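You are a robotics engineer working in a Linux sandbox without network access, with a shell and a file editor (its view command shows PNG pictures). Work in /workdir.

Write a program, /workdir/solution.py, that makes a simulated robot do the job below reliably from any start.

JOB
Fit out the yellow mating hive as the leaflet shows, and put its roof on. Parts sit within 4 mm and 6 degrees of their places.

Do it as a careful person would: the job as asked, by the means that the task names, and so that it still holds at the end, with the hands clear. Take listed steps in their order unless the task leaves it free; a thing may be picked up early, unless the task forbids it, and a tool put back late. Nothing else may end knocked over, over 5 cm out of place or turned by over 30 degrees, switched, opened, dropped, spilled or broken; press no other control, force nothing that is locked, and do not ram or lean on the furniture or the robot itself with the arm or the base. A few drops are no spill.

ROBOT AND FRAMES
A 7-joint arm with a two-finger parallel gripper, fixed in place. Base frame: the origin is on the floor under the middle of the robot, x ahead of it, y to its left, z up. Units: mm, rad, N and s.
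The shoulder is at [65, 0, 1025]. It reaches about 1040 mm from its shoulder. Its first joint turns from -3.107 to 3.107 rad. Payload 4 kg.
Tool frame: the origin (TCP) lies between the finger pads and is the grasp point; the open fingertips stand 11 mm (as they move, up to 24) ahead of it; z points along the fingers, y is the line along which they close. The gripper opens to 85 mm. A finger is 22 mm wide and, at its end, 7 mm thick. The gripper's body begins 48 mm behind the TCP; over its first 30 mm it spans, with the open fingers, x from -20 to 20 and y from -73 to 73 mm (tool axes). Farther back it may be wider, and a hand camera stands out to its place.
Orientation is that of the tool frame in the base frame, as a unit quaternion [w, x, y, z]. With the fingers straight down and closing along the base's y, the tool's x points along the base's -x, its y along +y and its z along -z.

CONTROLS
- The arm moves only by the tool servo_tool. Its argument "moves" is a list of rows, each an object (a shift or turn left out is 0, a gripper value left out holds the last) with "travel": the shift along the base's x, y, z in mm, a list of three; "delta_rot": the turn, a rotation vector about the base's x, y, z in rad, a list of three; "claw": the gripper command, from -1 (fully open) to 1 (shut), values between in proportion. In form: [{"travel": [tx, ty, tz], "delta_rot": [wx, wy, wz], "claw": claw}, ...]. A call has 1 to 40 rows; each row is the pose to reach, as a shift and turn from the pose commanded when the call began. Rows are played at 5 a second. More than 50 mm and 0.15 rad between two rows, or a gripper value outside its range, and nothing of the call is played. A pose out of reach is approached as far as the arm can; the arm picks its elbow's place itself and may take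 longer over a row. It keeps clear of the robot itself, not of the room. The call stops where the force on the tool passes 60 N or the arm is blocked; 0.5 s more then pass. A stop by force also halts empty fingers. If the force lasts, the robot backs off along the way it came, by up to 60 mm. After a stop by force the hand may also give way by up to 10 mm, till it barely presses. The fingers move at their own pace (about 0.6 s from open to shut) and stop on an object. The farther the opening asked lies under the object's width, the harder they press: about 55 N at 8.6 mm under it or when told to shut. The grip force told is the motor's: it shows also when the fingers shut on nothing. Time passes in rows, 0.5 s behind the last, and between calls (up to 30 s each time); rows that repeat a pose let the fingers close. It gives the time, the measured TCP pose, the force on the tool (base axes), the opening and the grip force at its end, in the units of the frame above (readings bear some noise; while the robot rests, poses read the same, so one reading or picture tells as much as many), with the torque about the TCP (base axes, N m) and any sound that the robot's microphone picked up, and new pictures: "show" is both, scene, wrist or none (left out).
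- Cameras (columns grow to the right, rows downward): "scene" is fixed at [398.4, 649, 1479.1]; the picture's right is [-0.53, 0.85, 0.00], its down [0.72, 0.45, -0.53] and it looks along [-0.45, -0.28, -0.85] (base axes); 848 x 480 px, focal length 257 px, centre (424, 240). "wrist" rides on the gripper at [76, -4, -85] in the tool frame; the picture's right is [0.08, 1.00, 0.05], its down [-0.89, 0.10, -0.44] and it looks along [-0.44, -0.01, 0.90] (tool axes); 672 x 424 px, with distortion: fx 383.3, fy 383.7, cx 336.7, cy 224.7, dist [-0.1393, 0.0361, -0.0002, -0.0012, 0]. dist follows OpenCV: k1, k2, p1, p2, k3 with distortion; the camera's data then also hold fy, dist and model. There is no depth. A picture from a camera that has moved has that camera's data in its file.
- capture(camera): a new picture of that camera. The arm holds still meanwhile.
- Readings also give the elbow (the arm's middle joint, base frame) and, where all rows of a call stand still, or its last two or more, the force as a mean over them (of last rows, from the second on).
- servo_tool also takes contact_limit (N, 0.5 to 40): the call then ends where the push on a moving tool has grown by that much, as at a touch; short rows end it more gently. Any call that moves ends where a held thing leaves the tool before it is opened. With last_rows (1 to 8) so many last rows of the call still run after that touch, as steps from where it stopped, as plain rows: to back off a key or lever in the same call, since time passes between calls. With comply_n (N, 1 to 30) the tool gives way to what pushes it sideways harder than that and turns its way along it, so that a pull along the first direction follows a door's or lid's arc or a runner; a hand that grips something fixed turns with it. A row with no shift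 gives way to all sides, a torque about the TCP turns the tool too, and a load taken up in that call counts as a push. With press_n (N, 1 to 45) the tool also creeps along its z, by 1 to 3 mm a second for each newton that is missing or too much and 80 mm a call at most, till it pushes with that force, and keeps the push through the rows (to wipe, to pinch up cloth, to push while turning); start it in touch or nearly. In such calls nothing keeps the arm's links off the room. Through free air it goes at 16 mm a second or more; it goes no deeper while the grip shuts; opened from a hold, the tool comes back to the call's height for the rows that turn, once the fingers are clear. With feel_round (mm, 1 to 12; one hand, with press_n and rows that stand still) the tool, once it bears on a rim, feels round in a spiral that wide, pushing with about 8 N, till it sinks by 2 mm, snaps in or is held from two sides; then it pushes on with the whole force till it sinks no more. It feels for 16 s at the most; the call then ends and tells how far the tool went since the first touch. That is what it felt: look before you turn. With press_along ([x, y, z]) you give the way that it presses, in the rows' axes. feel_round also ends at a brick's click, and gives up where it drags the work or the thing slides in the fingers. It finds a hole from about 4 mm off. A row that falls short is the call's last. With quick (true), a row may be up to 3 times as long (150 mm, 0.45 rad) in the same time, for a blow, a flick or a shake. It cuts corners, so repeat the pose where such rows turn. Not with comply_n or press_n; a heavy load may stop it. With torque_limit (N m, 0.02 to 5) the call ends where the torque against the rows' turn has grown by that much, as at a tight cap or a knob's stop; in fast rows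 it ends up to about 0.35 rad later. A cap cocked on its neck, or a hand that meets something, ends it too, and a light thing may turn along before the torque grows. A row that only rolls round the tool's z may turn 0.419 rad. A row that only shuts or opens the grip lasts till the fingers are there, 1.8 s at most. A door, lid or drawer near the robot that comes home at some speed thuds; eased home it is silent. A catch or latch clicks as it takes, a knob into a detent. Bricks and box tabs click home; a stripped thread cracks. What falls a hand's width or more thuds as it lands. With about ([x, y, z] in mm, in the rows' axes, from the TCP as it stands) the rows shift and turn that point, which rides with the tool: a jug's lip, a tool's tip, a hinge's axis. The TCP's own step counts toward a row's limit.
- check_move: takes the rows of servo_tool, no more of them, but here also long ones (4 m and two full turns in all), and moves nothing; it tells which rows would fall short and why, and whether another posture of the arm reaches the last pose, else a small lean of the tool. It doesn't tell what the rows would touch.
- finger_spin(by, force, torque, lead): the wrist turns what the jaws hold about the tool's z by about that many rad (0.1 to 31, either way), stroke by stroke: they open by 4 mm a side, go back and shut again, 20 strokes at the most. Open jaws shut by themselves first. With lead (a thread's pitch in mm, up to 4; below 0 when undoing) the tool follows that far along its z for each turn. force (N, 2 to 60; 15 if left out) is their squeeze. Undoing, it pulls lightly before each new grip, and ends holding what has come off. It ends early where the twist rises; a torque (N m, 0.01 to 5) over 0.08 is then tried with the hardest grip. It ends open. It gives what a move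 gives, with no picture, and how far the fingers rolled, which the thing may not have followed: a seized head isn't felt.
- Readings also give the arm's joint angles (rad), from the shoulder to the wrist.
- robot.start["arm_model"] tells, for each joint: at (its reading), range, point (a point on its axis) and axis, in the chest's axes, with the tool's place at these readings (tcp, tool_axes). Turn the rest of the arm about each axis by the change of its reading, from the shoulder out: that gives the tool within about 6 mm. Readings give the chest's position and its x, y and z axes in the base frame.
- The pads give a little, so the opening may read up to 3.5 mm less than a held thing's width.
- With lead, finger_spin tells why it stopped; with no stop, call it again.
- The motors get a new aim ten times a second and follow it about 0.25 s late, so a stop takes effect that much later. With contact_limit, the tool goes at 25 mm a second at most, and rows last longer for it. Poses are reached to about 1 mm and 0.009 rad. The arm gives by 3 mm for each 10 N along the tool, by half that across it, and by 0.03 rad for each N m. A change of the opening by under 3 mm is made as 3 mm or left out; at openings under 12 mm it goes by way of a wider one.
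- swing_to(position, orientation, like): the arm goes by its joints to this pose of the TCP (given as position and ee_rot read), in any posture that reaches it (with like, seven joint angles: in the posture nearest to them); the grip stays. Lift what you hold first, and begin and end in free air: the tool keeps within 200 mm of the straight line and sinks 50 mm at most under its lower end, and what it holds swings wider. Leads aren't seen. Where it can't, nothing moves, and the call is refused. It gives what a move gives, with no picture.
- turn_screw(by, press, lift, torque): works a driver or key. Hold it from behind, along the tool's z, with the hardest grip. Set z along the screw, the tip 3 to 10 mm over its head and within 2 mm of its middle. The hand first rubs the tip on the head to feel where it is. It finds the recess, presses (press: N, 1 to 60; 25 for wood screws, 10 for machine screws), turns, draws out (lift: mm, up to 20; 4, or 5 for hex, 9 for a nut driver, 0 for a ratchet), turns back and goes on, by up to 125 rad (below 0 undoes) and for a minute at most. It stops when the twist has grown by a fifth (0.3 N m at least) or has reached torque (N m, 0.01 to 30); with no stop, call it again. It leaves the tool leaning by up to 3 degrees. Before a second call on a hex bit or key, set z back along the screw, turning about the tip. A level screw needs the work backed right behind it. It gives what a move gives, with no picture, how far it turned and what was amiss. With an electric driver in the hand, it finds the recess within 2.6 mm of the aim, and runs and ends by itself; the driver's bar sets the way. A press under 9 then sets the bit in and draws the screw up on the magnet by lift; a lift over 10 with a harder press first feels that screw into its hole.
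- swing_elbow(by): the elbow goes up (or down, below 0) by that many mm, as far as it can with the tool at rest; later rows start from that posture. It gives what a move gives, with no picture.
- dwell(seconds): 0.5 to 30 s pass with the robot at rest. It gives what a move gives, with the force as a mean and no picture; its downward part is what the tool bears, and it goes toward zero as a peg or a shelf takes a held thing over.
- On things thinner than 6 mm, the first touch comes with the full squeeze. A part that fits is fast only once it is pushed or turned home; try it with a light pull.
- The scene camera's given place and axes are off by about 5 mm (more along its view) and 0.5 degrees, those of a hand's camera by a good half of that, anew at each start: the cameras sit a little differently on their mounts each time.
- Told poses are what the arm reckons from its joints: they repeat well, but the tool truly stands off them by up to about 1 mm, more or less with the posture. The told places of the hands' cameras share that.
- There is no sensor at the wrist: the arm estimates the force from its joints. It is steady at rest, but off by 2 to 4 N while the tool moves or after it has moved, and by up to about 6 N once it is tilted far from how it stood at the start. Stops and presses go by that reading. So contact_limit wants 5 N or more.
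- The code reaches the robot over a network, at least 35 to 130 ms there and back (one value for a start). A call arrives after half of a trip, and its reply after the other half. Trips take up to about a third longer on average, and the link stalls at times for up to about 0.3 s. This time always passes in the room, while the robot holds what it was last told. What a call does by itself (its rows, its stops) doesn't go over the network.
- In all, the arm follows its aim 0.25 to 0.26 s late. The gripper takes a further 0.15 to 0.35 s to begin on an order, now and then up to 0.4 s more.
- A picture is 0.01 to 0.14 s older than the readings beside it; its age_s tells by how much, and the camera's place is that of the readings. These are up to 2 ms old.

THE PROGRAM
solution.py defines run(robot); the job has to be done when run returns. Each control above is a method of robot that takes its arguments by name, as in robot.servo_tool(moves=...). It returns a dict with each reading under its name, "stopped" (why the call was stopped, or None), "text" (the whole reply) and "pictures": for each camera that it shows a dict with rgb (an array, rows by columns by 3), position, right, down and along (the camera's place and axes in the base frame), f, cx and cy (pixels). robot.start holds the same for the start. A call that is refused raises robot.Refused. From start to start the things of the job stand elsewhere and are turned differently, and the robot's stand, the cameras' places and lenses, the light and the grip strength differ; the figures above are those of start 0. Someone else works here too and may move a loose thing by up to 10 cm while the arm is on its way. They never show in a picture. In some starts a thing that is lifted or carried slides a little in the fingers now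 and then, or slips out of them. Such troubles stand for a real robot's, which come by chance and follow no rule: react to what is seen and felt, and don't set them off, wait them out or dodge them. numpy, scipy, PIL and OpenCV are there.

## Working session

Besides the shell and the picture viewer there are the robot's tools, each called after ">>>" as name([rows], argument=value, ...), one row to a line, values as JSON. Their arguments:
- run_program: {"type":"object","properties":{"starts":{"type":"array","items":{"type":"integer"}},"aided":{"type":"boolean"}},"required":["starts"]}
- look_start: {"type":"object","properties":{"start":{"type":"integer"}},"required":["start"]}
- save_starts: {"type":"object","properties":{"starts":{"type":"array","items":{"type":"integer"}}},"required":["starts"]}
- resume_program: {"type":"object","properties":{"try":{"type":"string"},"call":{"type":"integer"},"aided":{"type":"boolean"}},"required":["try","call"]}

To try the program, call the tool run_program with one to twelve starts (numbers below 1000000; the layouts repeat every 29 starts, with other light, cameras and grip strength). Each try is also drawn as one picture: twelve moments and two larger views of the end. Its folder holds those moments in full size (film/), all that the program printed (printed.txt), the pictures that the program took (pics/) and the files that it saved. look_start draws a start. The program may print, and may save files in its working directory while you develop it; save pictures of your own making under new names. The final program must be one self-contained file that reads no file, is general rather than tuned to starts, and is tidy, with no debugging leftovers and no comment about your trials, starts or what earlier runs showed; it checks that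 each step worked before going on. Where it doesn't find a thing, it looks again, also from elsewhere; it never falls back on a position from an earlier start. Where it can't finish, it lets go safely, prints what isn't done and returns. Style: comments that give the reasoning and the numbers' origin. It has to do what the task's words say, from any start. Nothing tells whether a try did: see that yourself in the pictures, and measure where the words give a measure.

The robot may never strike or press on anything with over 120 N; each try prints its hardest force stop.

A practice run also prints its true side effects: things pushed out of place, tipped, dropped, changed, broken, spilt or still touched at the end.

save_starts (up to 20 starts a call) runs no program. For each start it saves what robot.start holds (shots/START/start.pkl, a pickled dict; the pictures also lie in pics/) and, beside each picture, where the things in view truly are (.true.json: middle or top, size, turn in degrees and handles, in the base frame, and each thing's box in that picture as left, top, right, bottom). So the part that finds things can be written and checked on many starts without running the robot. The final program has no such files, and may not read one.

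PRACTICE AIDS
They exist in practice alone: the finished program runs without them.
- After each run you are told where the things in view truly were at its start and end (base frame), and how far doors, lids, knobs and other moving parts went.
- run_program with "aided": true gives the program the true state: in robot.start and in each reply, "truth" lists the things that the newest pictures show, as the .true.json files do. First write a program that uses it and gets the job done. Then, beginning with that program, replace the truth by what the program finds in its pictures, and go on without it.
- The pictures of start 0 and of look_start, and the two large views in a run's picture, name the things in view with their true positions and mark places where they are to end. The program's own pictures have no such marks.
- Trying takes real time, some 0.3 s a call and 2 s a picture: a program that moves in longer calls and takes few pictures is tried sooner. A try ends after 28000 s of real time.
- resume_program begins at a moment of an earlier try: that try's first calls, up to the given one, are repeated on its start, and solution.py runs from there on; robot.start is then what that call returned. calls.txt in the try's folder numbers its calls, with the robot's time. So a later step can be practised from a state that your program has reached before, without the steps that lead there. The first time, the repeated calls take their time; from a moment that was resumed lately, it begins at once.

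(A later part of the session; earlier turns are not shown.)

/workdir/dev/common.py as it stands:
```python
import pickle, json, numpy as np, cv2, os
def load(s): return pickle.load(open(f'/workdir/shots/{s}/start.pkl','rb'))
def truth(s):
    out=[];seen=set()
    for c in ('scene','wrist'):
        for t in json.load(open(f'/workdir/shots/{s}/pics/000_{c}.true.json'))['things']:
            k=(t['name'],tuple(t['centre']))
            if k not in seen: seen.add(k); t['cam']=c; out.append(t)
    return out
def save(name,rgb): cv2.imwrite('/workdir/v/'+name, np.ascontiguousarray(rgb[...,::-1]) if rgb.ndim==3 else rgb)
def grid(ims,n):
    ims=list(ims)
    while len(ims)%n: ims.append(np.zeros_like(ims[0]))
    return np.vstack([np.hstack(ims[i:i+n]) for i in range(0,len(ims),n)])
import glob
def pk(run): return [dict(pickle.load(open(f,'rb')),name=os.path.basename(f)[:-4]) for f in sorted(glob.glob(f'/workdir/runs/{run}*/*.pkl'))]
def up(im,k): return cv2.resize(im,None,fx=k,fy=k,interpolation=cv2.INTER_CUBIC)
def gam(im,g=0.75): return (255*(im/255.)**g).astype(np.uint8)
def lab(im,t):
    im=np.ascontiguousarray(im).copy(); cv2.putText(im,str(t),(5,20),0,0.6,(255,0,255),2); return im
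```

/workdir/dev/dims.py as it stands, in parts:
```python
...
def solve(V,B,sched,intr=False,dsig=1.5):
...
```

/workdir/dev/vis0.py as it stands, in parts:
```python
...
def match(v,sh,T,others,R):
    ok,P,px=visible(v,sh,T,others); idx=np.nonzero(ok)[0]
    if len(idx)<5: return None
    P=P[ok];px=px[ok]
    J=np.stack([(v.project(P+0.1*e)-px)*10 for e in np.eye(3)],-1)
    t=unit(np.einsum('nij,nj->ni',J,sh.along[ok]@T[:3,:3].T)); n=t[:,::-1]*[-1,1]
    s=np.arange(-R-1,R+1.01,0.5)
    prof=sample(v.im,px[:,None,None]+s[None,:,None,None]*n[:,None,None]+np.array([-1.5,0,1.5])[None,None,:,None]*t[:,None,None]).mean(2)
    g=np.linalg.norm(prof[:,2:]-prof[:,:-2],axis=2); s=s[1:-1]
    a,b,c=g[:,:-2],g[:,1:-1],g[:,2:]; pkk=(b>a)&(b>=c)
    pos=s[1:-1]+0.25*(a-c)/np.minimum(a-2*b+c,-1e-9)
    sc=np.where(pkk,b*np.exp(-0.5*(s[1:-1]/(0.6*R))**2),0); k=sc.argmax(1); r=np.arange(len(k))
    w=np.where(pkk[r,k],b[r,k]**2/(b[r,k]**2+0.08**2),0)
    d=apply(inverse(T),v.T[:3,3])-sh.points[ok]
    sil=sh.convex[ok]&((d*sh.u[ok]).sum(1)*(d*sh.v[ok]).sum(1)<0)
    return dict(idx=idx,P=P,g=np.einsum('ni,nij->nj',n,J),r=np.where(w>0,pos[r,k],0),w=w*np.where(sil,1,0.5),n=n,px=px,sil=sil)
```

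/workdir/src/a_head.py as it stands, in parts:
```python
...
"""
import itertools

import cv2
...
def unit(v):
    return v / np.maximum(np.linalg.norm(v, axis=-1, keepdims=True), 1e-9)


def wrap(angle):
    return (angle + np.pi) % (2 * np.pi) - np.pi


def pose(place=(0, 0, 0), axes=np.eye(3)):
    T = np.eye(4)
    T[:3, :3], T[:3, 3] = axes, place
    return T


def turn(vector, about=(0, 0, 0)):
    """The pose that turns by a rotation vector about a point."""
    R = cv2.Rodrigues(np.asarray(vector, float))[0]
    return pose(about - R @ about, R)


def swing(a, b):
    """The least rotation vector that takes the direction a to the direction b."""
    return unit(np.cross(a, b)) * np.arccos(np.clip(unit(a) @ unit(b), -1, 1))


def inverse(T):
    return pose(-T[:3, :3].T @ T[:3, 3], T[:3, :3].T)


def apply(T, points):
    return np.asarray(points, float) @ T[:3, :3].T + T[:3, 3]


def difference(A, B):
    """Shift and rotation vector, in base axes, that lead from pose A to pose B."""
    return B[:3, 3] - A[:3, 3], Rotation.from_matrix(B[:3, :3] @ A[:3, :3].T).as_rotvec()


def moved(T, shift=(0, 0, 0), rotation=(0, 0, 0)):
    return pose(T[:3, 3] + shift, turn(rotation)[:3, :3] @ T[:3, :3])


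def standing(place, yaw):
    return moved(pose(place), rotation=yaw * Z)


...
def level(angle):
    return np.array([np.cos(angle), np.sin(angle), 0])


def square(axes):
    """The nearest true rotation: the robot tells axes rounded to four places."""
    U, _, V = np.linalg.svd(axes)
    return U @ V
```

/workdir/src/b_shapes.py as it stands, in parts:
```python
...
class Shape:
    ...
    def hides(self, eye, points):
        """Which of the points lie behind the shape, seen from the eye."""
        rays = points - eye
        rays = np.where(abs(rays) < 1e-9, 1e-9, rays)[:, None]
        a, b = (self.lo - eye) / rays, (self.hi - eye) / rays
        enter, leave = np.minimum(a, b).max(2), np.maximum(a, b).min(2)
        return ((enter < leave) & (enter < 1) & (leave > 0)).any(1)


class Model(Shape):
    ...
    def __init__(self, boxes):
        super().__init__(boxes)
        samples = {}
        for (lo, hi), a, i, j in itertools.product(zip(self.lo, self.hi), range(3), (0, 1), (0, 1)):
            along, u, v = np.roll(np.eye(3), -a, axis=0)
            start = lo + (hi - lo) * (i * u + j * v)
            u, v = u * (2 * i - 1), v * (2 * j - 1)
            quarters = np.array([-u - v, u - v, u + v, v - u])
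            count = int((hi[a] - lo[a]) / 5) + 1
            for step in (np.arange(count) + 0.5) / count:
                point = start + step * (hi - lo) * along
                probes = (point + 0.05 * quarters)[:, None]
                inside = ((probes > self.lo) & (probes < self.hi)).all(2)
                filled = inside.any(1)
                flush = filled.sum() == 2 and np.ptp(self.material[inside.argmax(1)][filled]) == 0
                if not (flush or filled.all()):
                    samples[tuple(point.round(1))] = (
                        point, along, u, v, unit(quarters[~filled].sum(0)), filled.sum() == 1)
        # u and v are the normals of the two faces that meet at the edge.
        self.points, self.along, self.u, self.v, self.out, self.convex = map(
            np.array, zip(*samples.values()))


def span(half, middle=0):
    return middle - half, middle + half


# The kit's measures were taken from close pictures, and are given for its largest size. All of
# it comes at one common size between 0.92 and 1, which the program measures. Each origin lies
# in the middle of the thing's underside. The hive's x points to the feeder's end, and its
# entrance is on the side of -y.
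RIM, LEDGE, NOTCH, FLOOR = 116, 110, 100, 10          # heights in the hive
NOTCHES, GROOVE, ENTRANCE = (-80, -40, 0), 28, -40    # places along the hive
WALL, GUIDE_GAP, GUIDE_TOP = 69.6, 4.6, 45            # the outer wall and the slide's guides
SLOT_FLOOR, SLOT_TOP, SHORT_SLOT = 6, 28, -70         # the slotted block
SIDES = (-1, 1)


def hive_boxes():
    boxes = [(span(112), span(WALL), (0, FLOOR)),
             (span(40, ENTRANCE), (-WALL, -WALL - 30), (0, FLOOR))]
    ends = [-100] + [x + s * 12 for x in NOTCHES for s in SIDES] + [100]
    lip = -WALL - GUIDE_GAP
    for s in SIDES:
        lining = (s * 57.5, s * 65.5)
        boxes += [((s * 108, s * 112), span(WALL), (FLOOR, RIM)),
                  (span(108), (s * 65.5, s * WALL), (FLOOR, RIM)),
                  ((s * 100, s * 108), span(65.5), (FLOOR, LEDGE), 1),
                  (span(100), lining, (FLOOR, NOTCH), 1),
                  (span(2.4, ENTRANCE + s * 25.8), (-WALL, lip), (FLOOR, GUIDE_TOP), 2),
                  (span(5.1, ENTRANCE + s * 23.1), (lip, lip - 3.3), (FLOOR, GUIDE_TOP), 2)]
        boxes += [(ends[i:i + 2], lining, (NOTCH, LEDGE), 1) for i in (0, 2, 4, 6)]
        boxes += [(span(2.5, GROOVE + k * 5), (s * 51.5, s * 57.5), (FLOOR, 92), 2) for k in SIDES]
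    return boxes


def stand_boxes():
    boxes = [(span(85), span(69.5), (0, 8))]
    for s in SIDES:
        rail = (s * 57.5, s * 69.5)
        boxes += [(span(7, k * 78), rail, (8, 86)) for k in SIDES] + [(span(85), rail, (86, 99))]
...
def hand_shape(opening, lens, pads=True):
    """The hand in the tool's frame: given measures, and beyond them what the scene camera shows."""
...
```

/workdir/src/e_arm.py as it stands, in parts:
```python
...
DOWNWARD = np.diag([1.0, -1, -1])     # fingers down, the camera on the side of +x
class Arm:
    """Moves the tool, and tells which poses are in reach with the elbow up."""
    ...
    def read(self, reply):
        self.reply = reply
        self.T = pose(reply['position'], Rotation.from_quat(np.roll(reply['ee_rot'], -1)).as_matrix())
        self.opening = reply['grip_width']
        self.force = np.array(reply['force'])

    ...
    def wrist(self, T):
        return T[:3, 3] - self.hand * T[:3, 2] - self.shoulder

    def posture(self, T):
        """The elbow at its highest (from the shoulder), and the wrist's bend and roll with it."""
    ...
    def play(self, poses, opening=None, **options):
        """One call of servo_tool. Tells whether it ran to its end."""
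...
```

View /workdir/v/a.png

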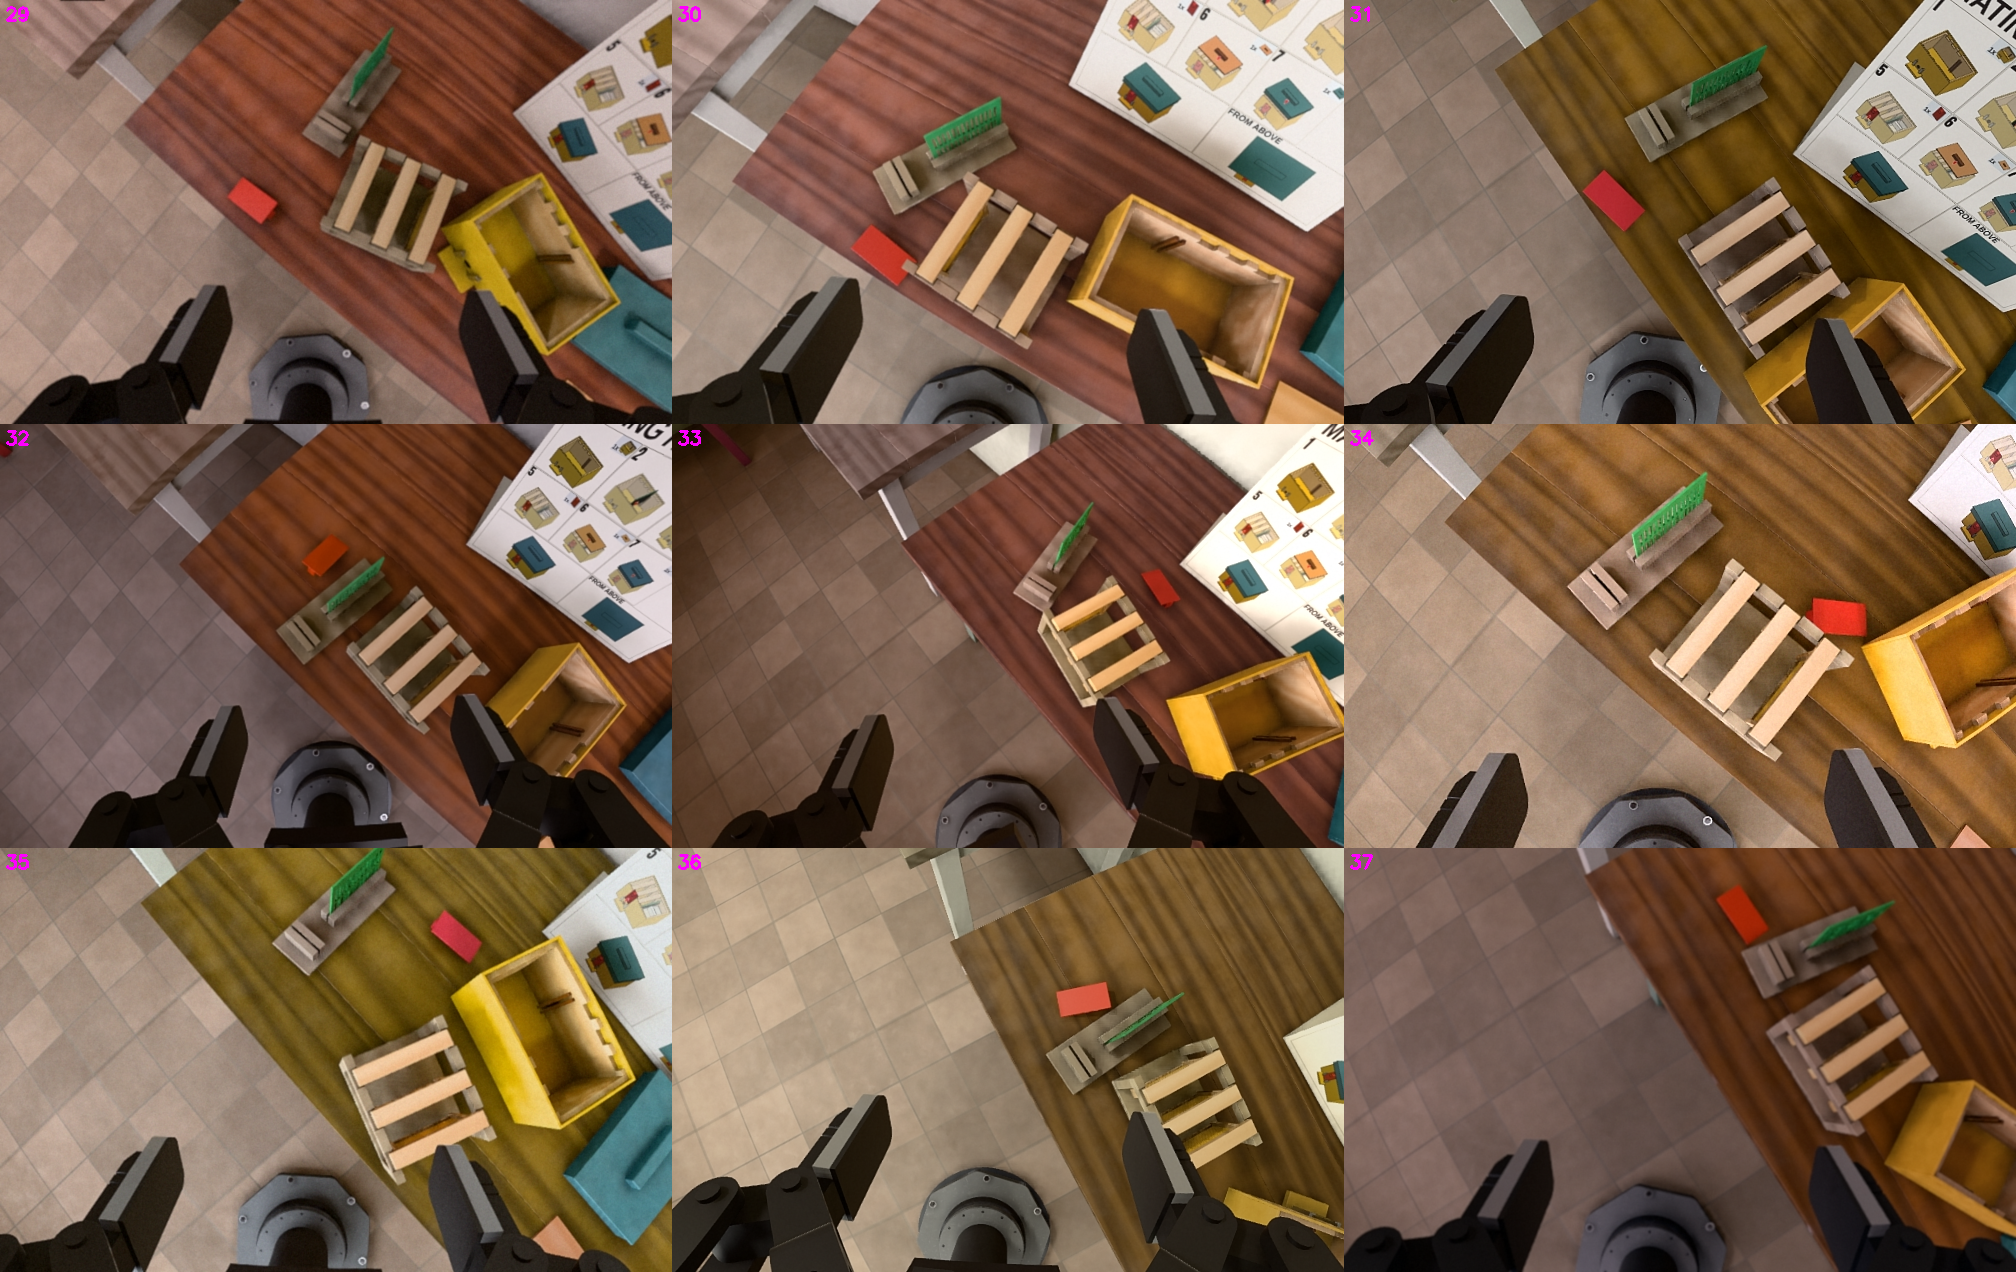

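```bash
cd /workdir && cat runs/012_start30/log.txt | cut -c1-200; cat runs/012_start31/log.txt; python -c "
import pickle
d=pickle.load(open('runs/012_start30/start.pickle','rb')); print(d['arm_model']); print(d['chest position'],d['chest axes'])"; cat dev/base.py | head -60
```

```text
[ 431. -170. 1157.] 40 [1.873, 0.332, 2.672, 1.951, -0.492, 0.866, 0.538] 0.75 0.01 11 6.7
[ 467.   39. 1157.] 40 [1.805, 0.541, 2.45, 1.96, -0.869, 1.148, 0.906] 0.75 0.0 49 9.0
[ 393.  237. 1157.] 40 [1.778, 0.862, 2.51, 1.958, -1.183, 1.702, 1.199] 0.75 0.02 138 12.6
trouble the arm fell short of its aim ["out of reach, approached as far as the arm can: row 6 (row 6: the arm would meet the robot's body; short by 39.0 mm and 0.087 rad)"]
[ 229.  372. 1157.] 40 [1.85, 1.023, 2.63, 1.951, -1.297, 2.051, 1.295] 0.76 0.01 193 14.5
trouble the arm fell short of its aim ["out of reach, approached as far as the arm can: row 2 (row 2: the arm would meet the robot's body; short by 32.0 mm and 0.07 rad)"]
[  57.  481. 1160.] 20 [1.852, 1.019, 2.627, 1.951, -1.299, 2.053, 1.299] 0.76 0.04 192 16.4
trouble the arm fell short of its aim ["out of reach, approached as far as the arm can: row 2 (row 2: the arm would meet the robot's body; short by 30.0 mm and 0.052 rad)"]
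[ 18. 413. 900.] 16 [1.852, 1.019, 2.627, 1.951, -1.299, 2.053, 1.299] 0.76 0.04 192 17.8
[289. 339. 900.] 18 [0.977, 0.827, 0.939, 2.009, -1.25, 1.696, 2.855] 1.14 2.59 56 22.6
[585. 152. 966.] 17 [0.188, 0.962, 0.529, 0.867, -0.876, 1.923, 2.395] 1.79 2.23 12 26.3
[418. 208. 982.] 4 [2.211, 0.052, 1.796, 2.269, -0.312, 0.351, 0.354] 0.33 0.0 1 33.0
[464. 377. 966.] 20 [1.447, 1.237, 1.529, 0.89, -0.586, 1.789, -1.571] 1.77 -2.22 119 38.8
[ 428. -172. 1164.] 52 [0.087, -0.246, 0.335, 1.874, 0.3, 0.89, -0.302] 0.86 -0.13 3 8.0
[ 465.   35. 1164.] 52 [0.307, -0.225, 0.112, 1.869, 0.182, 0.867, -0.187] 0.86 -0.13 0 10.3
[ 393.  233. 1164.] 52 [0.569, -0.216, -0.079, 1.861, 0.077, 0.862, -0.08] 0.87 -0.12 0 12.6
[ 232.  368. 1164.] 52 [0.791, -0.225, -0.304, 1.855, -0.035, 0.86, 0.026] 0.87 -0.14 1 14.9
[  60.  480. 1168.] 18 [1.037, 0.082, -0.634, 1.517, 0.157, 1.08, -0.127] 1.08 -0.07 1 17.1
[-151.  445.  900.] 43 [1.911, 1.014, -1.054, 1.717, 1.45, 1.805, -2.585] 1.14 -2.33 92 24.3
[122. 489. 900.] 32 [0.293, 1.679, -1.916, 1.829, 1.216, 1.155, 0.522] 1.03 2.44 372 31.1
[416. 290. 976.] 35 [-0.143, 1.41, -1.944, 1.307, 0.88, 1.785, 1.255] 1.56 2.4 258 34.9
[241. 262. 992.] 4 [-0.702, 0.449, -2.14, 2.34, 0.922, 0.81, -1.023] 0.51 -0.22 30 40.3
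[203. 436. 976.] 31 [1.246, 0.794, -0.588, 1.213, 0.719, 1.808, -2.578] 1.66 -2.34 20 46.5
{'at': [0.81542, 0.57823, 1.616, 1.36921, -0.58922, 1.76331, -2.45777], 'range': [[-3.05433, 3.05433], [-2.19911, 2.19911], [-3.05433, 3.05433], [0.03491, 2.53073], [-3.05433, 3.05433], [-2.04204, 2.04204], [-3.05433, 3.05433]], 'point': [[60.0, 0.0, -128.4], [63.9, -3.7, 0.0], [147.4, 75.7, 176.2], [230.1, 163.1, 348.9], [392.8, 37.9, 385.4], [473.7, -27.5, 405.7], [473.8, -27.5, 238.3]], 'axis': [[0.0, 0.0, 1.0], [-0.728, 0.6856, 0.0], [-0.3747, -0.3979, -0.8374], [0.6064, 0.5781, -0.546], [-0.7622, 0.6183, -0.1919], [0.6301, 0.7765, -0.0007], [0.0, 0.0009, 1.0]], 'slides': [False, False, False, False, False, False, False], 'tcp': [473.8, -27.6, 96.2], 'tool_axes': [[-1.0, -0.0023, 0.0], [-0.0023, 1.0, -0.0009], [0.0, -0.0009, -1.0]]}
[-0.2, -0.0, 1024.8] [[1.0, 0.0, 0.0], [0.0, 1.0, 0.0], [0.0, 0.0, 1.0]]
import numpy as np, pickle
from scipy.spatial.transform import Rotation as Rot
UP=np.array([0,0,1.])
def unit(v): v=np.asarray(v,float); return v/np.linalg.norm(v)
def rz(a): return Rot.from_rotvec([0,0,a]).as_matrix()
class Arm:
    def __init__(s,robot):
        s.r=robot; s.last=robot.start; s.p,s.R=s.meas(); s.claw=-1
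        w=robot.start['pictures'].get('wrist') or robot.capture(camera='wrist')['pictures']['wrist']
        s.cp=s.R.T@(np.array(w['position'])-s.p); s.cR=s.R.T@np.column_stack([w['right'],w['down'],w['along']])
        s.n=0
    def meas(s):
        q=s.last['ee_rot']; return np.array(s.last['position'],float),Rot.from_quat([q[1],q[2],q[3],q[0]]).as_matrix()
    def rows(s,p,R,step=40,ang=0.13):
        d=np.asarray(p)-s.p; w=Rot.from_matrix(R@s.R.T).as_rotvec()
        n=max(1,int(np.ceil(max(np.linalg.norm(d)/step,np.linalg.norm(w)/ang))))
        return [dict(travel=(d*k/n).tolist(),delta_rot=(w*k/n).tolist()) for k in range(1,n+1)]
    def go(s,p,R=None,step=40,**kw):
        R=s.R if R is None else R
        s.last=s.r.servo_tool(moves=s.rows(p,R,step),**kw)
        s.p,s.R=s.meas()
        print('go',np.round(p),'err',np.round(s.p-p,1),round(Rot.from_matrix(R@s.R.T).magnitude(),4),s.last['stopped'],s.last['joint angles'],s.last['force'],s.last['time'])
        return s.last
    def swing(s,p,R,**kw):
        q=Rot.from_matrix(R).as_quat()
        s.last=s.r.swing_to(position=list(map(float,p)),orientation=[q[3],q[0],q[1],q[2]],**kw); s.p,s.R=s.meas()
        print('swing',np.round(p),'err',np.round(s.p-p,1),s.last['stopped'],s.last['joint angles'],s.last['time'])
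    def view_pose(s,target,dist,head,pitch):
        """camera looks at target along heading head, pitch from straight down"""
        h=np.array([np.cos(head),np.sin(head),0]); al=h*np.sin(pitch)-UP*np.cos(pitch)
        dn=h*np.cos(pitch)+UP*np.sin(pitch); rt=np.cross(dn,al)
        R=np.column_stack([rt,dn,al])@s.cR.T; U,_,V=np.linalg.svd(R); R=U@V
        return np.asarray(target)-al*dist-R@s.cp,R
    def snap(s,name,cam='wrist'):
        r=s.r.capture(camera=cam); d=dict(r['pictures'][cam]); d['truth']=r.get('truth'); d['tcp']=s.last['position']; d['q']=s.last['ee_rot']; d['grip']=s.last['grip_width']
        pickle.dump(d,open(f'{s.n:02d}_{name}.pkl','wb')); s.n+=1
        return r
```

View /workdir/runs/012_start30/film.png

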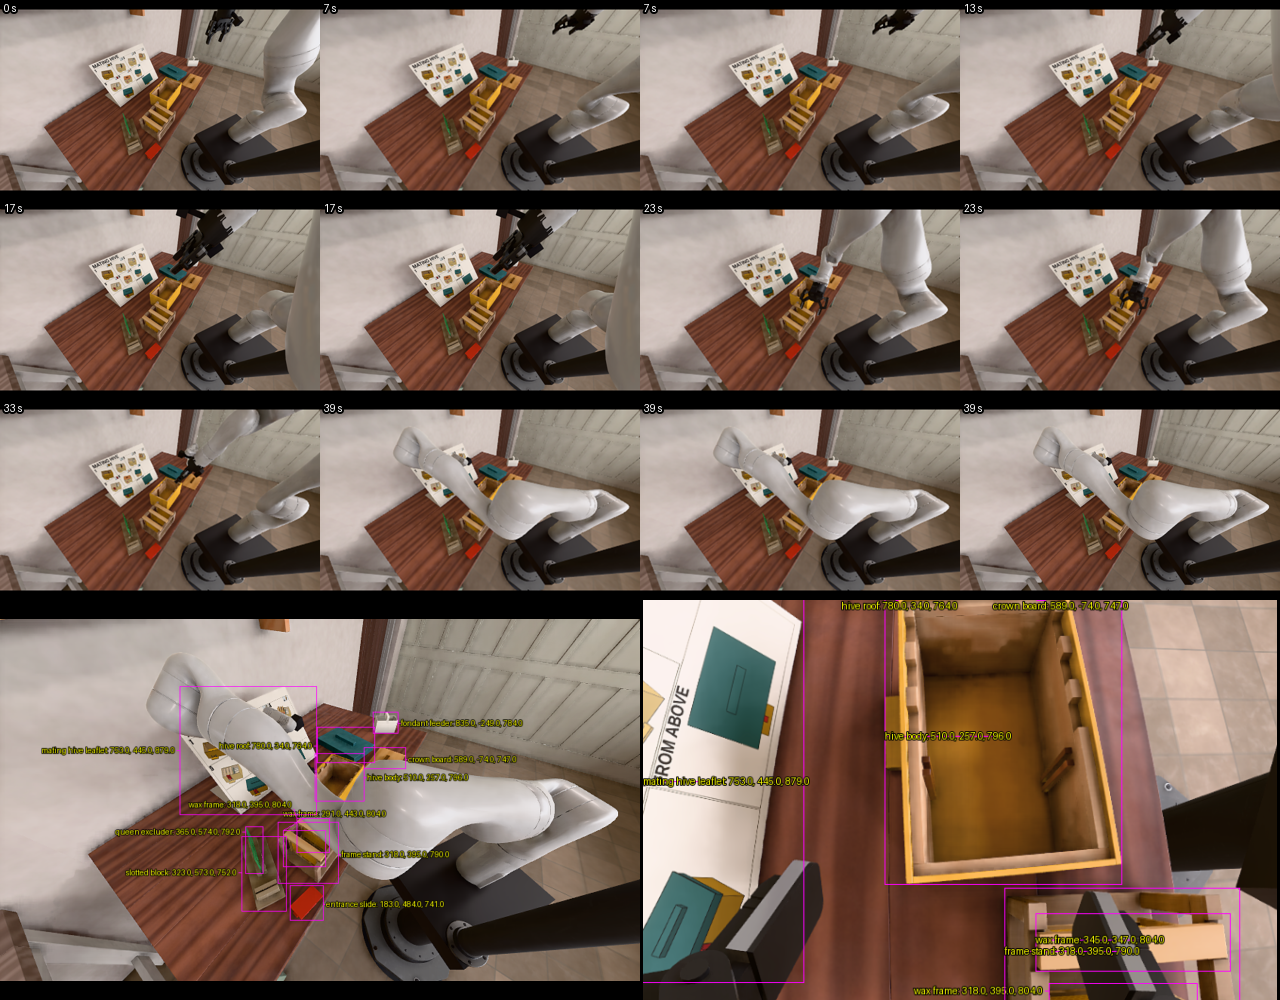

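```bash
cd /workdir && cat > dev/ik_tail.txt <<'E'

MAST=np.array([-55,174.])
def Rz(a): return turn(a*Z)[:3,:3]
def Ry(a): return turn(a*Y)[:3,:3]
def aimed(v,near):
    a,b=np.arctan2(v[1],v[0]),np.arccos(np.clip(unit(v)[2],-1,1))
    return (a,b) if abs(wrap(a-near))<np.pi/2 else (wrap(a+np.pi),-b)
def joints(a,T):
    w=a.wrist(T); e0=a.posture(T)[0]
    for psi in np.arange(0,1.2,.1):
        e=turn(psi*unit(w))[:3,:3]@e0
        pts=np.vstack([np.linspace(0*e,e,12),np.linspace(e,w,12)])+a.shoulder
        if np.linalg.norm(pts[:,:2]-MAST,axis=1).min()>110: break
    q1,q2=aimed(e,np.arctan2(w[1],w[0])); R=Rz(q1)@Ry(q2)
    f=(w-e)@R; q3,q4=np.arctan2(f[1],f[0]),np.arccos(unit(f)[2]); R=R@Rz(q3)@Ry(q4)
    q5,q6=aimed(T[:3,2]@R,0); R=R@Rz(q5)@Ry(q6)
    x=-T[:3,0]@R
    return np.array([q1,q2,-q3,q4,-q5,q6,-np.arctan2(x[1],x[0])]),psi
def run(robot):
    log=open('log.txt','w')
    a=Arm(robot); w=robot.start['pictures']['wrist']
    mount=inverse(a.T)@pose(w['position'],square(np.column_stack([w['right'],w['down'],w['along']])))
    gaze=mount[:3,:3]@unit(np.array([0,-.13,1]))
    def cam(eye,d,head):
        T=turn(swing(-Z,d))@turn(head*Z)@pose(axes=DOWNWARD)@turn(swing(gaze,Z))
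        return moved(T,eye-T[:3,:3]@mount[:3,3])
    def go(T):
        q,psi=joints(a,T); t=a.reply['time']; q0=np.array(a.reply['joint angles'])
        try: a.read(robot.swing_to(position=T[:3,3].tolist(),orientation=np.roll(Rotation.from_matrix(T[:3,:3]).as_quat(),1).tolist(),like=q.tolist()))
        except robot.Refused as e: print('refused',e,file=log)
        a.aim=a.T
        d=difference(a.T,T)
        print(np.round(T[:3,3]),round(psi,1),np.round(q,2),np.round(a.reply['joint angles']-q,2),np.round(d[0],1),round(np.linalg.norm(d[1]),3),'dq',round(abs(q-q0).max(),2),'dt',round(a.reply['time']-t,1),a.reply['stopped'],file=log,flush=True)
    for b,r,p in [(-25,420,.42),(5,420,.42),(35,420,.42),(65,420,.42),(95,420,.42)]:
        b=np.radians(b)
        go(cam(a.shoulder+r*level(b)+250*Z,level(b)*p-Z,b))
    print(a.reply['text'],file=log)
    def tool(b,r,z,spin,lean=(0,0,0)):
        return standing(a.shoulder*[1,1,0],np.radians(b))@pose((r,0,z))@turn(lean)@turn(spin*Z)@pose(axes=DOWNWARD)
    for p in [(114,630,980,1.5),(40,500,980,-2.5),(100,600,980,2.5),(-20,780,980,0,(0,-.5,0)),(60,500,980,0,(0,-.8,0)),(60,500,1000,0,(0,-.8,0)),(105,600,980,1.5,(-.7,0,0)),(30,660,980,1.5)]:
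        go(tool(*p))
    T=tool(30,660,980,1.5)
    print(difference(T,a.T),file=log); a.play([a.aim]); print(difference(T,a.T),file=log)
    a.play([moved(a.aim,(0,0,-20))]); print(difference(T,a.T),file=log)
E
cat src/a_head.py src/e_arm.py dev/ik_tail.txt > solution.py
```

```text
(no output)
```

>>> run_program(starts=[30,29], aided=true)

```text
start 30: the program ran to its end; ended at 78 s after 15 calls; force stops 0; side effects: none; picture: runs/013_start30/film.png
truly, at the start (base frame, mm): hive body middle [510.0, 257.0, 796.0], turned 123.0 degrees; wax frame middle [291.0, 443.0, 804.0], turned 119.0 degrees; wax frame middle [318.0, 395.0, 804.0], turned 119.0 degrees; wax frame middle [345.0, 347.0, 804.0], turned 119.0 degrees; queen excluder middle [365.0, 574.0, 792.0], turned -88.0 degrees; entrance slide middle [183.0, 484.0, 741.0], turned -157.0 degrees; fondant feeder middle [835.0, -249.0, 784.0], turned 155.0 degrees; crown board middle [589.0, -74.0, 747.0], turned -59.0 degrees; hive roof middle [780.0, 34.0, 764.0], turned 20.0 degrees
truly, at the end (base frame, mm): hive body middle [510.0, 257.0, 796.0], turned 123.0 degrees; wax frame middle [291.0, 443.0, 804.0], turned 119.0 degrees; wax frame middle [318.0, 395.0, 804.0], turned 119.0 degrees; wax frame middle [345.0, 347.0, 804.0], turned 119.0 degrees; queen excluder middle [365.0, 574.0, 792.0], turned -88.0 degrees; entrance slide middle [183.0, 484.0, 741.0], turned -157.0 degrees; fondant feeder middle [835.0, -249.0, 784.0], turned 155.0 degrees; crown board middle [589.0, -74.0, 747.0], turned -59.0 degrees; hive roof middle [780.0, 34.0, 764.0], turned 20.0 degrees; mating hive leaflet middle [753.0, 445.0, 879.0], turned -62.0 degrees; frame stand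 middle [318.0, 395.0, 790.0], turned -61.0 degrees; slotted block middle [323.0, 573.0, 752.0], turned -88.0 degrees

start 29: the program ran to its end; ended at 82 s after 15 calls; force stops 0; side effects: none; picture: runs/013_start29/film.png
truly, at the start (base frame, mm): hive body middle [354.0, 497.0, 800.0], turned -60.0 degrees; wax frame middle [109.0, 611.0, 808.0], turned 155.0 degrees; wax frame middle [158.0, 589.0, 808.0], turned 155.0 degrees; wax frame middle [206.0, 567.0, 808.0], turned 155.0 degrees; queen excluder middle [137.0, 821.0, 796.0], turned -35.0 degrees; entrance slide middle [-55.0, 610.0, 747.0], turned 53.0 degrees; fondant feeder middle [688.0, 114.0, 788.0], turned -15.0 degrees; crown board middle [518.0, 184.0, 753.0], turned 140.0 degrees; hive roof middle [609.0, 362.0, 769.0], turned -38.0 degrees
truly, at the end (base frame, mm): hive body middle [354.0, 497.0, 800.0], turned -60.0 degrees; wax frame middle [158.0, 589.0, 808.0], turned 155.0 degrees; wax frame middle [206.0, 567.0, 808.0], turned 155.0 degrees; fondant feeder middle [688.0, 114.0, 788.0], turned -15.0 degrees; crown board middle [518.0, 184.0, 753.0], turned 140.0 degrees; hive roof middle [609.0, 362.0, 769.0], turned -38.0 degrees; mating hive leaflet middle [598.0, 674.0, 867.0], turned -52.0 degrees
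```

```bash
cd /workdir && cat runs/013_start30/log.txt | cut -c1-260; head -5 runs/013_start29/log.txt | cut -c1-260
```

```text
refused it found no way there; nothing moved
[ 431. -170. 1157.] 0.0 [-0.44 -0.25  0.    1.94 -0.03  0.75  0.03] [ 1.26  0.82  1.62 -0.57 -0.56  1.01 -2.48] [ -42.3 -142.    36.2] 2.732 dq 2.48 dt 0.0 None
[ 467.   39. 1157.] 0.0 [ 0.08 -0.25 -0.    1.94 -0.03  0.75  0.03] [ 0.01 -0.    0.02  0.   -0.01 -0.    0.01] [-0.4  0.3 -0.3] 0.005 dq 2.48 dt 8.1 None
[ 393.  237. 1157.] 0.0 [ 0.6  -0.25 -0.    1.94 -0.03  0.75  0.03] [-0.02  0.   -0.01 -0.   -0.01  0.01  0.01] [ 0.2 -0.1 -0.1] 0.004 dq 0.51 dt 2.1 None
[ 229.  372. 1157.] 0.0 [ 1.13 -0.25 -0.    1.94 -0.03  0.75  0.03] [-0.04 -0.   -0.03 -0.   -0.01  0.    0.02] [0.2 0.1 0.1] 0.007 dq 0.54 dt 2.1 None
[  21.  407. 1157.] 1.1 [ 0.22  0.67 -2.35  1.94  1.03  1.29 -1.01] [ 0.   -0.03  0.1  -0.02 -0.01 -0.08  0.06] [ 0.5 -0.3  0. ] 0.006 dq 2.32 dt 6.5 None
time: 18.8
position: [20.4, 407.0, 1157.2]
ee_rot: [-0.256, 0.632, 0.696, 0.225]
force: [1.9, 0.1, 0.6]
wrist_torque: [-0.18, 0.08, 0.29]
grip_width: 85.0
gripper_force: 0.0
joint angles: [0.22, 0.641, -2.258, 1.916, 1.026, 1.213, -0.955]
elbow: [304.9, 38.9, 1365.0]
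chest position: [-0.2, -0.0, 1024.8]
chest axes: [[1.0, 0.0, 0.0], [0.0, 1.0, 0.0], [0.0, 0.0, 1.0]]
[-196.  576.  980.] 1.1 [ 1.66  1.05 -1.25  0.77  0.99  1.74  1.1 ] [ 0.03  0.01  0.05 -0.03 -0.02 -0.02  0.02] [ 0.1 -0.2  0.1] 0.002 dq 2.06 dt 6.8 None
[443. 321. 980.] 0.0 [ 0.7   0.5   0.    1.4  -0.    1.23 -2.5 ] [ 0.01  0.    0.02 -0.   -0.01  0.    0.01] [ 0.  -0.3  0.4] 0.004 dq 3.62 dt 11.2 None
[-44. 591. 980.] 0.3 [ 1.58  0.78 -0.4   0.95  0.28  1.46  2.34] [-0.01  0.02 -0.03 -0.01  0.03  0.   -0.01] [ 0.2 -0.4  0.1] 0.006 dq 4.83 dt 14.7 None
[ 793. -267.  980.] 0.0 [-0.35  0.87  0.    0.85 -0.    0.92 -0.  ] [ 0.  0. -0. -0.  0.  0.  0.] [ 0.2 -0.6 -0.1] 0.006 dq 2.34 dt 7.9 None
[310. 433. 980.] 0.0 [ 1.05  0.19 -0.    2.27 -0.   -0.11  0.  ] [ 0.02  0.    0.02  0.    0.03 -0.   -0.03] [ 0.1 -0.2  0.5] 0.004 dq 1.42 dt 4.4 None
[ 310.  433. 1000.] 0.0 [ 1.05  0.14  0.    2.23  0.   -0.03 -0.  ] [ 0.01 -0.    0.01 -0.    0.03  0.   -0.03] [ 0.3 -0.1 -0.1] 0.002 dq 0.08 dt 1.0 None
[-95. 580. 980.] 1.1 [ 1.77  1.12 -1.24  0.92  1.57  2.07  0.86] [ 0.05 -0.04  0.18 -0.02 -0.13 -0.09  0.01] [ 0.  -0.3 -0.2] 0.003 dq 2.1 dt 6.7 None
[631. 330. 980.] 0.0 [ 0.52  0.97 -0.    0.52  0.    1.65  1.5 ] [-0.01  0.   -0.03 -0.    0.03  0.   -0.01] [0.3 0.3 1. ] 0.005 dq 1.44 dt 4.9 None
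(array([-0.2767665, -0.3      , -1.       ]), array([ 0.0004259 ,  0.00445322, -0.00196161]))
(array([-0.3767665, -0.3      , -0.5      ]), array([ 0.00106101,  0.00169611, -0.00196162]))
(array([ -0.2767665,  -0.3      , -19.6      ]), array([ 0.00106101,  0.00169611, -0.00196162]))
[ 432. -180. 1162.] 0.0 [-0.36 -0.25 -0.    1.95  0.18  0.72 -0.18] [-0.   -0.    0.    0.   -0.   -0.    0.01] [-0.1 -0.  -0.2] 0.004 dq 2.81 dt 8.8 None
[ 472.   30. 1162.] 0.0 [ 0.16 -0.25  0.    1.95  0.18  0.72 -0.18] [ 0.    0.    0.    0.    0.01  0.   -0.01] [ 0.4 -0.3  0. ] 0.004 dq 0.53 dt 2.1 None
[ 402.  232. 1162.] 0.0 [ 0.68 -0.25 -0.    1.95  0.18  0.72 -0.18] [ 0.02  0.    0.01 -0.    0.01  0.   -0.  ] [ 0.3 -0.3 -0.4] 0.003 dq 0.52 dt 2.2 None
[ 240.  372. 1162.] 0.0 [ 1.21 -0.25 -0.    1.95  0.18  0.72 -0.18] [ 0.    0.    0.01 -0.   -0.   -0.    0.  ] [ 0.4 -0.8  0. ] 0.001 dq 0.51 dt 2.1 None
[  30.  412. 1162.] 1.1 [ 0.29  0.67 -2.36  1.95  1.13  1.39 -1.09] [-0.   -0.04  0.09 -0.02  0.   -0.09  0.04] [ 0.   0.5 -0.3] 0.005 dq 2.37 dt 7.2 None
```

```bash
cd /workdir && python - <<'E'
s=open('src/b_shapes.py').read()
s=s.replace('''        return ((enter < leave) & (enter < 1) & (leave > 0)).any(1)
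''','''        return ((0 < enter) & (enter < np.minimum(leave, 1))).any(1)
''')
s=s.replace('''            np.array, zip(*samples.values()))

''','''            np.array, zip(*samples.values()))
        self.points -= 0.2 * self.out * self.convex[:, None]     # outer edges are a little blunt

    def scaled(self, size):
        twin = copy.copy(self)
        for name in ('lo', 'hi', 'corners', 'middle', 'radius', 'points'):
            setattr(twin, name, getattr(self, name) * size)
        return twin


class Thing:
    """A shape at a pose."""

    def __init__(self, kind, shape, T):
        self.kind, self.shape, self.T = kind, shape, T

    def at(self, T):
        return Thing(self.kind, self.shape, T)

    @property
    def middle(self):
        return apply(self.T, self.shape.middle)

    @property
    def heights(self):
        return apply(self.T, self.shape.corners)[:, 2]

    def hides(self, eye, points):
        back = inverse(self.T)
        return self.shape.hides(apply(back, eye), apply(back, points))

    def gap(self, other):
        """A lower bound of the distance to another thing, by separating axes; below 0 they overlap."""
        a, b = self.shape, other.shape
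        rough = np.linalg.norm(self.middle - other.middle) - a.radius - b.radius
        if rough > 40:
            return rough
        T = inverse(self.T) @ other.T
        axes = np.vstack([np.eye(3), T[:3, :3].T, np.cross(np.eye(3)[:, None], T[:3, :3].T).reshape(9, 3)])
        axes = unit(axes[np.linalg.norm(axes, axis=1) > 1e-3]).T
        apart = abs(((a.lo + a.hi) / 2 @ axes)[:, None] - apply(T, (b.lo + b.hi) / 2) @ axes)
        reach = ((a.hi - a.lo) @ abs(axes))[:, None] + (b.hi - b.lo) @ abs(T[:3, :3].T @ axes)
        return (apart - reach / 2).max(2).min()

''')
open('src/b_shapes.py','w').write(s)
s=open('src/a_head.py').read()
s=s.replace("import itertools\n","import copy\nimport itertools\n")
open('src/a_head.py','w').write(s)
E
cat > src/c_sight.py <<'E'


# ---------------------------------------------------------------- fitting shapes to pictures

class View:
    """A picture, with its camera and the things that may hide something in it."""

    def __init__(self, picture, camera, things):
        self.camera, self.things = camera, things
        axes = square(np.column_stack([picture['right'], picture['down'], picture['along']]))
        self.T = self.told = pose(picture['position'], axes)
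        self.focus = np.array([picture['f'], picture.get('fy', picture['f'])])
        self.centre = np.array([picture['cx'], picture['cy']]) - 0.5    # to pixel middles
        self.distortion = picture.get('dist', np.zeros(5))
        # In logarithms an edge has the same contrast in light and shade.
        self.image = cv2.GaussianBlur(np.log(np.float32(picture['rgb']) + 25), (0, 0), 0.6)

    def project(self, points):
        p = apply(inverse(self.T), points)
        x, y = np.moveaxis(p[..., :2] / np.maximum(p[..., 2:], 1), -1, 0)
        k1, k2, p1, p2, k3 = self.distortion
        r = np.minimum(x * x + y * y, 3.5)       # the polynomial holds only within the picture
        k = 1 + r * (k1 + r * (k2 + r * k3)) + 2 * np.clip(p1 * y + p2 * x, -0.02, 0.02)
        return np.stack([x * k + p2 * r, y * k + p1 * r], -1) * self.focus + self.centre

    def sees(self, points, things):
        pixels = self.project(points)
        seen = ((pixels > 4) & (pixels < np.array(self.image.shape[1::-1]) - 5)).all(1)
        seen &= (points - self.T[:3, 3]) @ self.T[:3, 2] > 20
        for thing in things:
            if seen.any():
                seen[seen] = ~thing.hides(self.T[:3, 3], points[seen])
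        return seen

    def colours(self, pixels):
        return cv2.remap(self.image, np.float32(pixels), None, cv2.INTER_CUBIC,
                         borderMode=cv2.BORDER_REPLICATE)


class Outline:
    """Those edge points of a thing that show in a view, and what the picture holds across them."""

    def __init__(self, view, thing):
        self.view, self.thing = view, thing
        shape = thing.shape
        others = [other for other in view.things if other is not thing]
        self.seen = view.sees(apply(thing.T, shape.points + 0.6 * shape.out), [thing] + others)
        rays = apply(inverse(thing.T), view.T[:3, 3]) - shape.points
        silhouette = shape.convex & ((rays * shape.u).sum(1) * (rays * shape.v).sum(1) < 0)
        self.weight = np.where(silhouette, 1, 0.5)[self.seen]     # creases show by shading only

    def project(self):
        """Brings the pixels up to date, and the gain: pixels across the edge for 1 mm of shift."""
        shape, T = self.thing.shape, self.thing.T
        self.points = apply(T, shape.points[self.seen])
        self.pixels = self.view.project(self.points)
        slopes = (self.view.project(self.points[:, None] + 0.1 * np.eye(3)) - self.pixels[:, None]) * 10
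        self.tangent = unit(np.einsum('ni,nij->nj', shape.along[self.seen] @ T[:3, :3].T, slopes))
        self.normal = self.tangent[:, ::-1] * (-1, 1)
        self.gain = np.einsum('nij,nj->ni', slopes, self.normal)
        return self

    def leverage(self, frame):
        """Pixels across the edge for a shift along, and a turn about, each axis of a frame."""
        torque = np.cross(self.points - frame[:3, 3], self.gain)
        return np.hstack([self.gain @ frame[:3, :3], torque @ frame[:3, :3]])

    def peaks(self, reach):
        """In half pixels from -reach to reach across each edge point: how clear an edge the
        picture has there (0 to 1), and its exact offset."""
        steps = np.arange(-reach - 1, reach + 1.1, 0.5)
        across = self.pixels[:, None] + steps[:, None] * self.normal[:, None]
        colours = sum(self.view.colours(across + s * self.tangent[:, None]) for s in (-1.5, 0, 1.5)) / 3
        change = np.linalg.norm(colours[:, 2:] - colours[:, :-2], axis=2)
        a, b, c = change[:, :-2], change[:, 1:-1], change[:, 2:]
        # Grain and wood texture stay under 0.05 a pixel; real edges lie at 0.1 to 0.6.
        clear = ((b > a) & (b >= c)) * b ** 2 / (b ** 2 + 0.08 ** 2)
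        return clear, steps[2:-2] + np.clip(0.25 * (a - c) / np.minimum(a - 2 * b + c, -1e-9), -0.5, 0.5)

    def match(self, reach):
        """For each edge point the weight and the offset of the likeliest edge in the picture."""
        clear, offset = self.project().peaks(reach)
        best = np.arange(len(clear)), (clear * np.exp(-1.4 * (offset / reach) ** 2)).argmax(1)
        return clear[best] * self.weight, offset[best]


def outlines(views, thing):
    return [line for line in (Outline(view, thing) for view in views) if len(line.weight) > 5]


def nudged(T, frame, step):
    """The pose after a shift and a turn (six numbers) in the axes of a frame."""
    return frame @ moved(pose(), step[:3], step[3:]) @ inverse(frame) @ T


def robust_step(A, offset, weight, gone, spread, reach):
    """Least squares that discount stray edges. The unknowns have gone that far from their first
    guess, and are expected within spread of it."""
    step = np.zeros(len(spread))
    for _ in range(5):
        trust = weight / (1 + (4 * (offset - A @ step) / reach) ** 2) ** 2
        step = np.linalg.solve(A.T * trust @ A + np.diag(spread ** -2.0),
                               A.T @ (trust * offset) - gone / spread ** 2)
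    return step


def search(lines, frame, spread):
    """The step within spread that lays most edge points on edges. A random search that narrows
    down, as least squares alone would settle on a neighbouring parallel edge."""
    A = np.vstack([line.project().leverage(frame) for line in lines]) * spread
    travel = np.sqrt((A ** 2).sum(1).mean())
    reach = int(min(2.2 * travel, 70)) + 3
    clear = np.vstack([line.peaks(reach)[0] * line.weight[:, None] for line in lines])
    random = np.random.default_rng(0)
    some = random.permutation(len(A))[:300]
    A, clear = np.float32(2 * A[some]), np.float32(clear[some])
    starts = np.arange(len(A)) * clear.shape[1]
    steps = np.vstack([np.zeros(6), random.uniform(-1, 1, (2000, 6))])
    for width in 0.3 * 0.6 ** np.arange(6):
        blurred = cv2.GaussianBlur(clear, (0, 1), max(1.6, 0.8 * width * travel)).ravel()
        columns = np.clip(np.float32(steps) @ A.T + 2 * reach + 0.5, 0, 4 * reach).astype(int)
        best = steps[np.argsort(-blurred[starts + columns].sum(1))[:30]]
        steps = np.vstack([best, np.repeat(best, 25, 0) + width * random.normal(size=(750, 6))])
        steps = np.clip(steps, -1.2, 1.2)
    return best[0] * spread


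def support(lines):
    """The share of the edge points that have an edge of the picture within about a pixel. A
    right pose gets 0.4 to 0.8, a wrong one seldom over 0.25."""
    total = 8 + sum(line.weight.sum() for line in lines)      # a few points alone prove nothing
    matches = [line.match(2) for line in lines]
    return sum(weight @ np.exp(-0.5 * offset ** 2) for weight, offset in matches) / total


def fit(thing, views, spread, frame=None):
    """Moves the thing to where the views show it, and gives the support. spread tells how far
    it may be off, along and about the axes of frame (else the base's, at its middle)."""
    frame = pose(thing.middle) if frame is None else frame
    spread = np.array(spread, float)
    lines = outlines(views, thing)
    if not lines:
        return 0
    gone = search(lines, frame, spread)
    thing.T = nudged(thing.T, frame, gone)
    lines = outlines(views, thing)
    for reach in (4, 3, 2) if lines else ():
        weight, offset = np.hstack([line.match(reach) for line in lines])
        A = np.vstack([line.leverage(frame) for line in lines])
        step = robust_step(A, offset, weight, gone, spread / 2, reach)
        thing.T, gone = nudged(thing.T, frame, step), gone + step
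    return support(lines)
E
cat > dev/lib.py <<'E'
import glob as _g
from common import *
for _f in sorted(_g.glob('/workdir/src/*.py')): exec(compile(open(_f).read(),_f,'exec'))
np.set_printoptions(suppress=True,precision=2,linewidth=220)
def tool_of(p): return pose(p['tcp'],Rotation.from_quat(np.roll(p['q'],-1)).as_matrix())
def view_of(p,things=()):
    T=tool_of(p); lens=apply(inverse(T),p['position']) if 'scene' not in p['name'] else np.array([80,0,-83.])
    v=View(p,'scene' if 'scene' in p['name'] else 'wrist',[Thing('hand',hand_shape(p['grip'],lens),T)]+list(things)); v.rgb=p['rgb']; v.name=p['name']; return v
def truth_of(P):
    out={}
    for p in P:
        for t in p['truth'] or []:
            L=out.setdefault(t['name'],[])
            if all(np.linalg.norm(np.subtract(t['centre'],o['centre']))>8 for o in L): L.append(t)
    return out
def overlay(v,things,k=1.0,col=(0,255,255)):
    im=up(gam(v.rgb),k)
    for t in things:
        for l in outlines([v],t):
            w,o=l.match(2)
            for q,ww,oo in zip(l.pixels,w/l.weight,o): cv2.circle(im,tuple(np.round(((q+.5)*k-.5)*16).astype(int).tolist()),14,col if ww*np.exp(-.5*oo*oo)>.35 else (255,0,255),-1,cv2.LINE_AA,4)
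    return im
RUNS=['012_start%d'%s for s in range(29,39)]+['011_start%d'%s for s in (10,15,18)]
E
cd dev && cat > t1.py <<'E'
from lib import *
import time
CELL=3.0
def mosaic(views,z,lo=(-400,-700),n=(62,74)):
    ij=np.stack(np.meshgrid(np.arange(n[0]),np.arange(n[1])),-1)
    pts=np.dstack([lo+(ij*8+3.5)*CELL,np.full(ij.shape[:2],z)])
    out=[]
    for v in views:
        w=v.sees(pts.reshape(-1,3),v.things[:1]).reshape(ij.shape[:2])
        w=cv2.erode(np.float32(w),np.ones((3,3)))*unit(pts-v.T[:3,3])[...,2]**6
        big=lambda a: cv2.resize(np.float32(a),None,fx=8,fy=8)
        out.append((v.colours(big(v.project(pts))),big(w)**2))
    return out
ims=[]
for r in RUNS:
    P=pk(r); V=[view_of(p) for p in P if 'survey' in p['name']]; T=truth_of(P)
    tz=T['hive body'][0]['foot_top_z'][0]
    t=time.time(); sc=[]; zs=np.arange(620,880,6.)
    for z in zs:
        M=mosaic(V,z); s=0;nn=0
        g=[(cv2.GaussianBlur(c[...,1],(0,0),1.2)-cv2.GaussianBlur(c[...,1],(0,0),4),w>1e-3) for c,w in M]
        for (a,wa),(b,wb) in zip(g,g[1:]):
            m=wa&wb; s+=(np.sign(a*b)[m]).sum(); nn+=m.sum()
        sc.append(s/nn)
    print(r,tz,zs[np.argmax(sc)],round(max(sc),2),round(np.median(sc),2),round(time.time()-t,1),T['hive body'][0]['size'],T['mating hive leaflet'][0]['size'] if 'mating hive leaflet' in T else '')
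    M=mosaic(V,tz); im=sum(c*w[...,None] for c,w in M)/(sum(w for c,w in M)[...,None]+1e-9)
    ims.append(np.clip(np.exp(im)-25,0,255).astype(np.uint8)[::-1])
save('a.png',grid(ims[:8],4))
E
python t1.py
```

```text
012_start29 744.0 746.0 0.37 0.21 2.2 [217.0, 163.0, 112.0] [391.0, 179.0, 247.0]
012_start30 738.0 758.0 0.62 0.49 2.2 [223.0, 168.0, 116.0] [448.0, 206.0, 283.0]
012_start31 741.0 752.0 0.44 0.12 2.7 [218.0, 165.0, 113.0] [416.0, 191.0, 263.0]
012_start32 732.0 728.0 0.42 0.14 3.8 [218.0, 165.0, 113.0] [418.0, 192.0, 264.0]
012_start33 739.0 740.0 0.38 0.08 2.8 [211.0, 159.0, 109.0] [418.0, 192.0, 264.0]
012_start34 738.0 734.0 0.41 0.17 2.2 [221.0, 166.0, 114.0] [446.0, 204.0, 282.0]
012_start35 748.0 752.0 0.43 0.12 2.3 [217.0, 163.0, 112.0] [436.0, 200.0, 275.0]
012_start36 739.0 740.0 0.43 0.08 2.3 [214.0, 162.0, 111.0] [415.0, 190.0, 262.0]
012_start37 746.0 746.0 0.44 0.08 2.1 [210.0, 158.0, 109.0] [392.0, 180.0, 248.0]
012_start38 749.0 758.0 0.41 0.12 2.2 [210.0, 158.0, 109.0] [454.0, 208.0, 287.0]
011_start10 736.0 734.0 0.51 0.1 2.4 [216.0, 163.0, 112.0] [453.0, 208.0, 286.0]
011_start15 731.0 722.0 0.45 0.07 2.5 [209.0, 158.0, 108.0] [409.0, 187.0, 258.0]
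011_start18 742.0 746.0 0.47 0.05 2.4 [210.0, 159.0, 109.0] [416.0, 191.0, 263.0]
```

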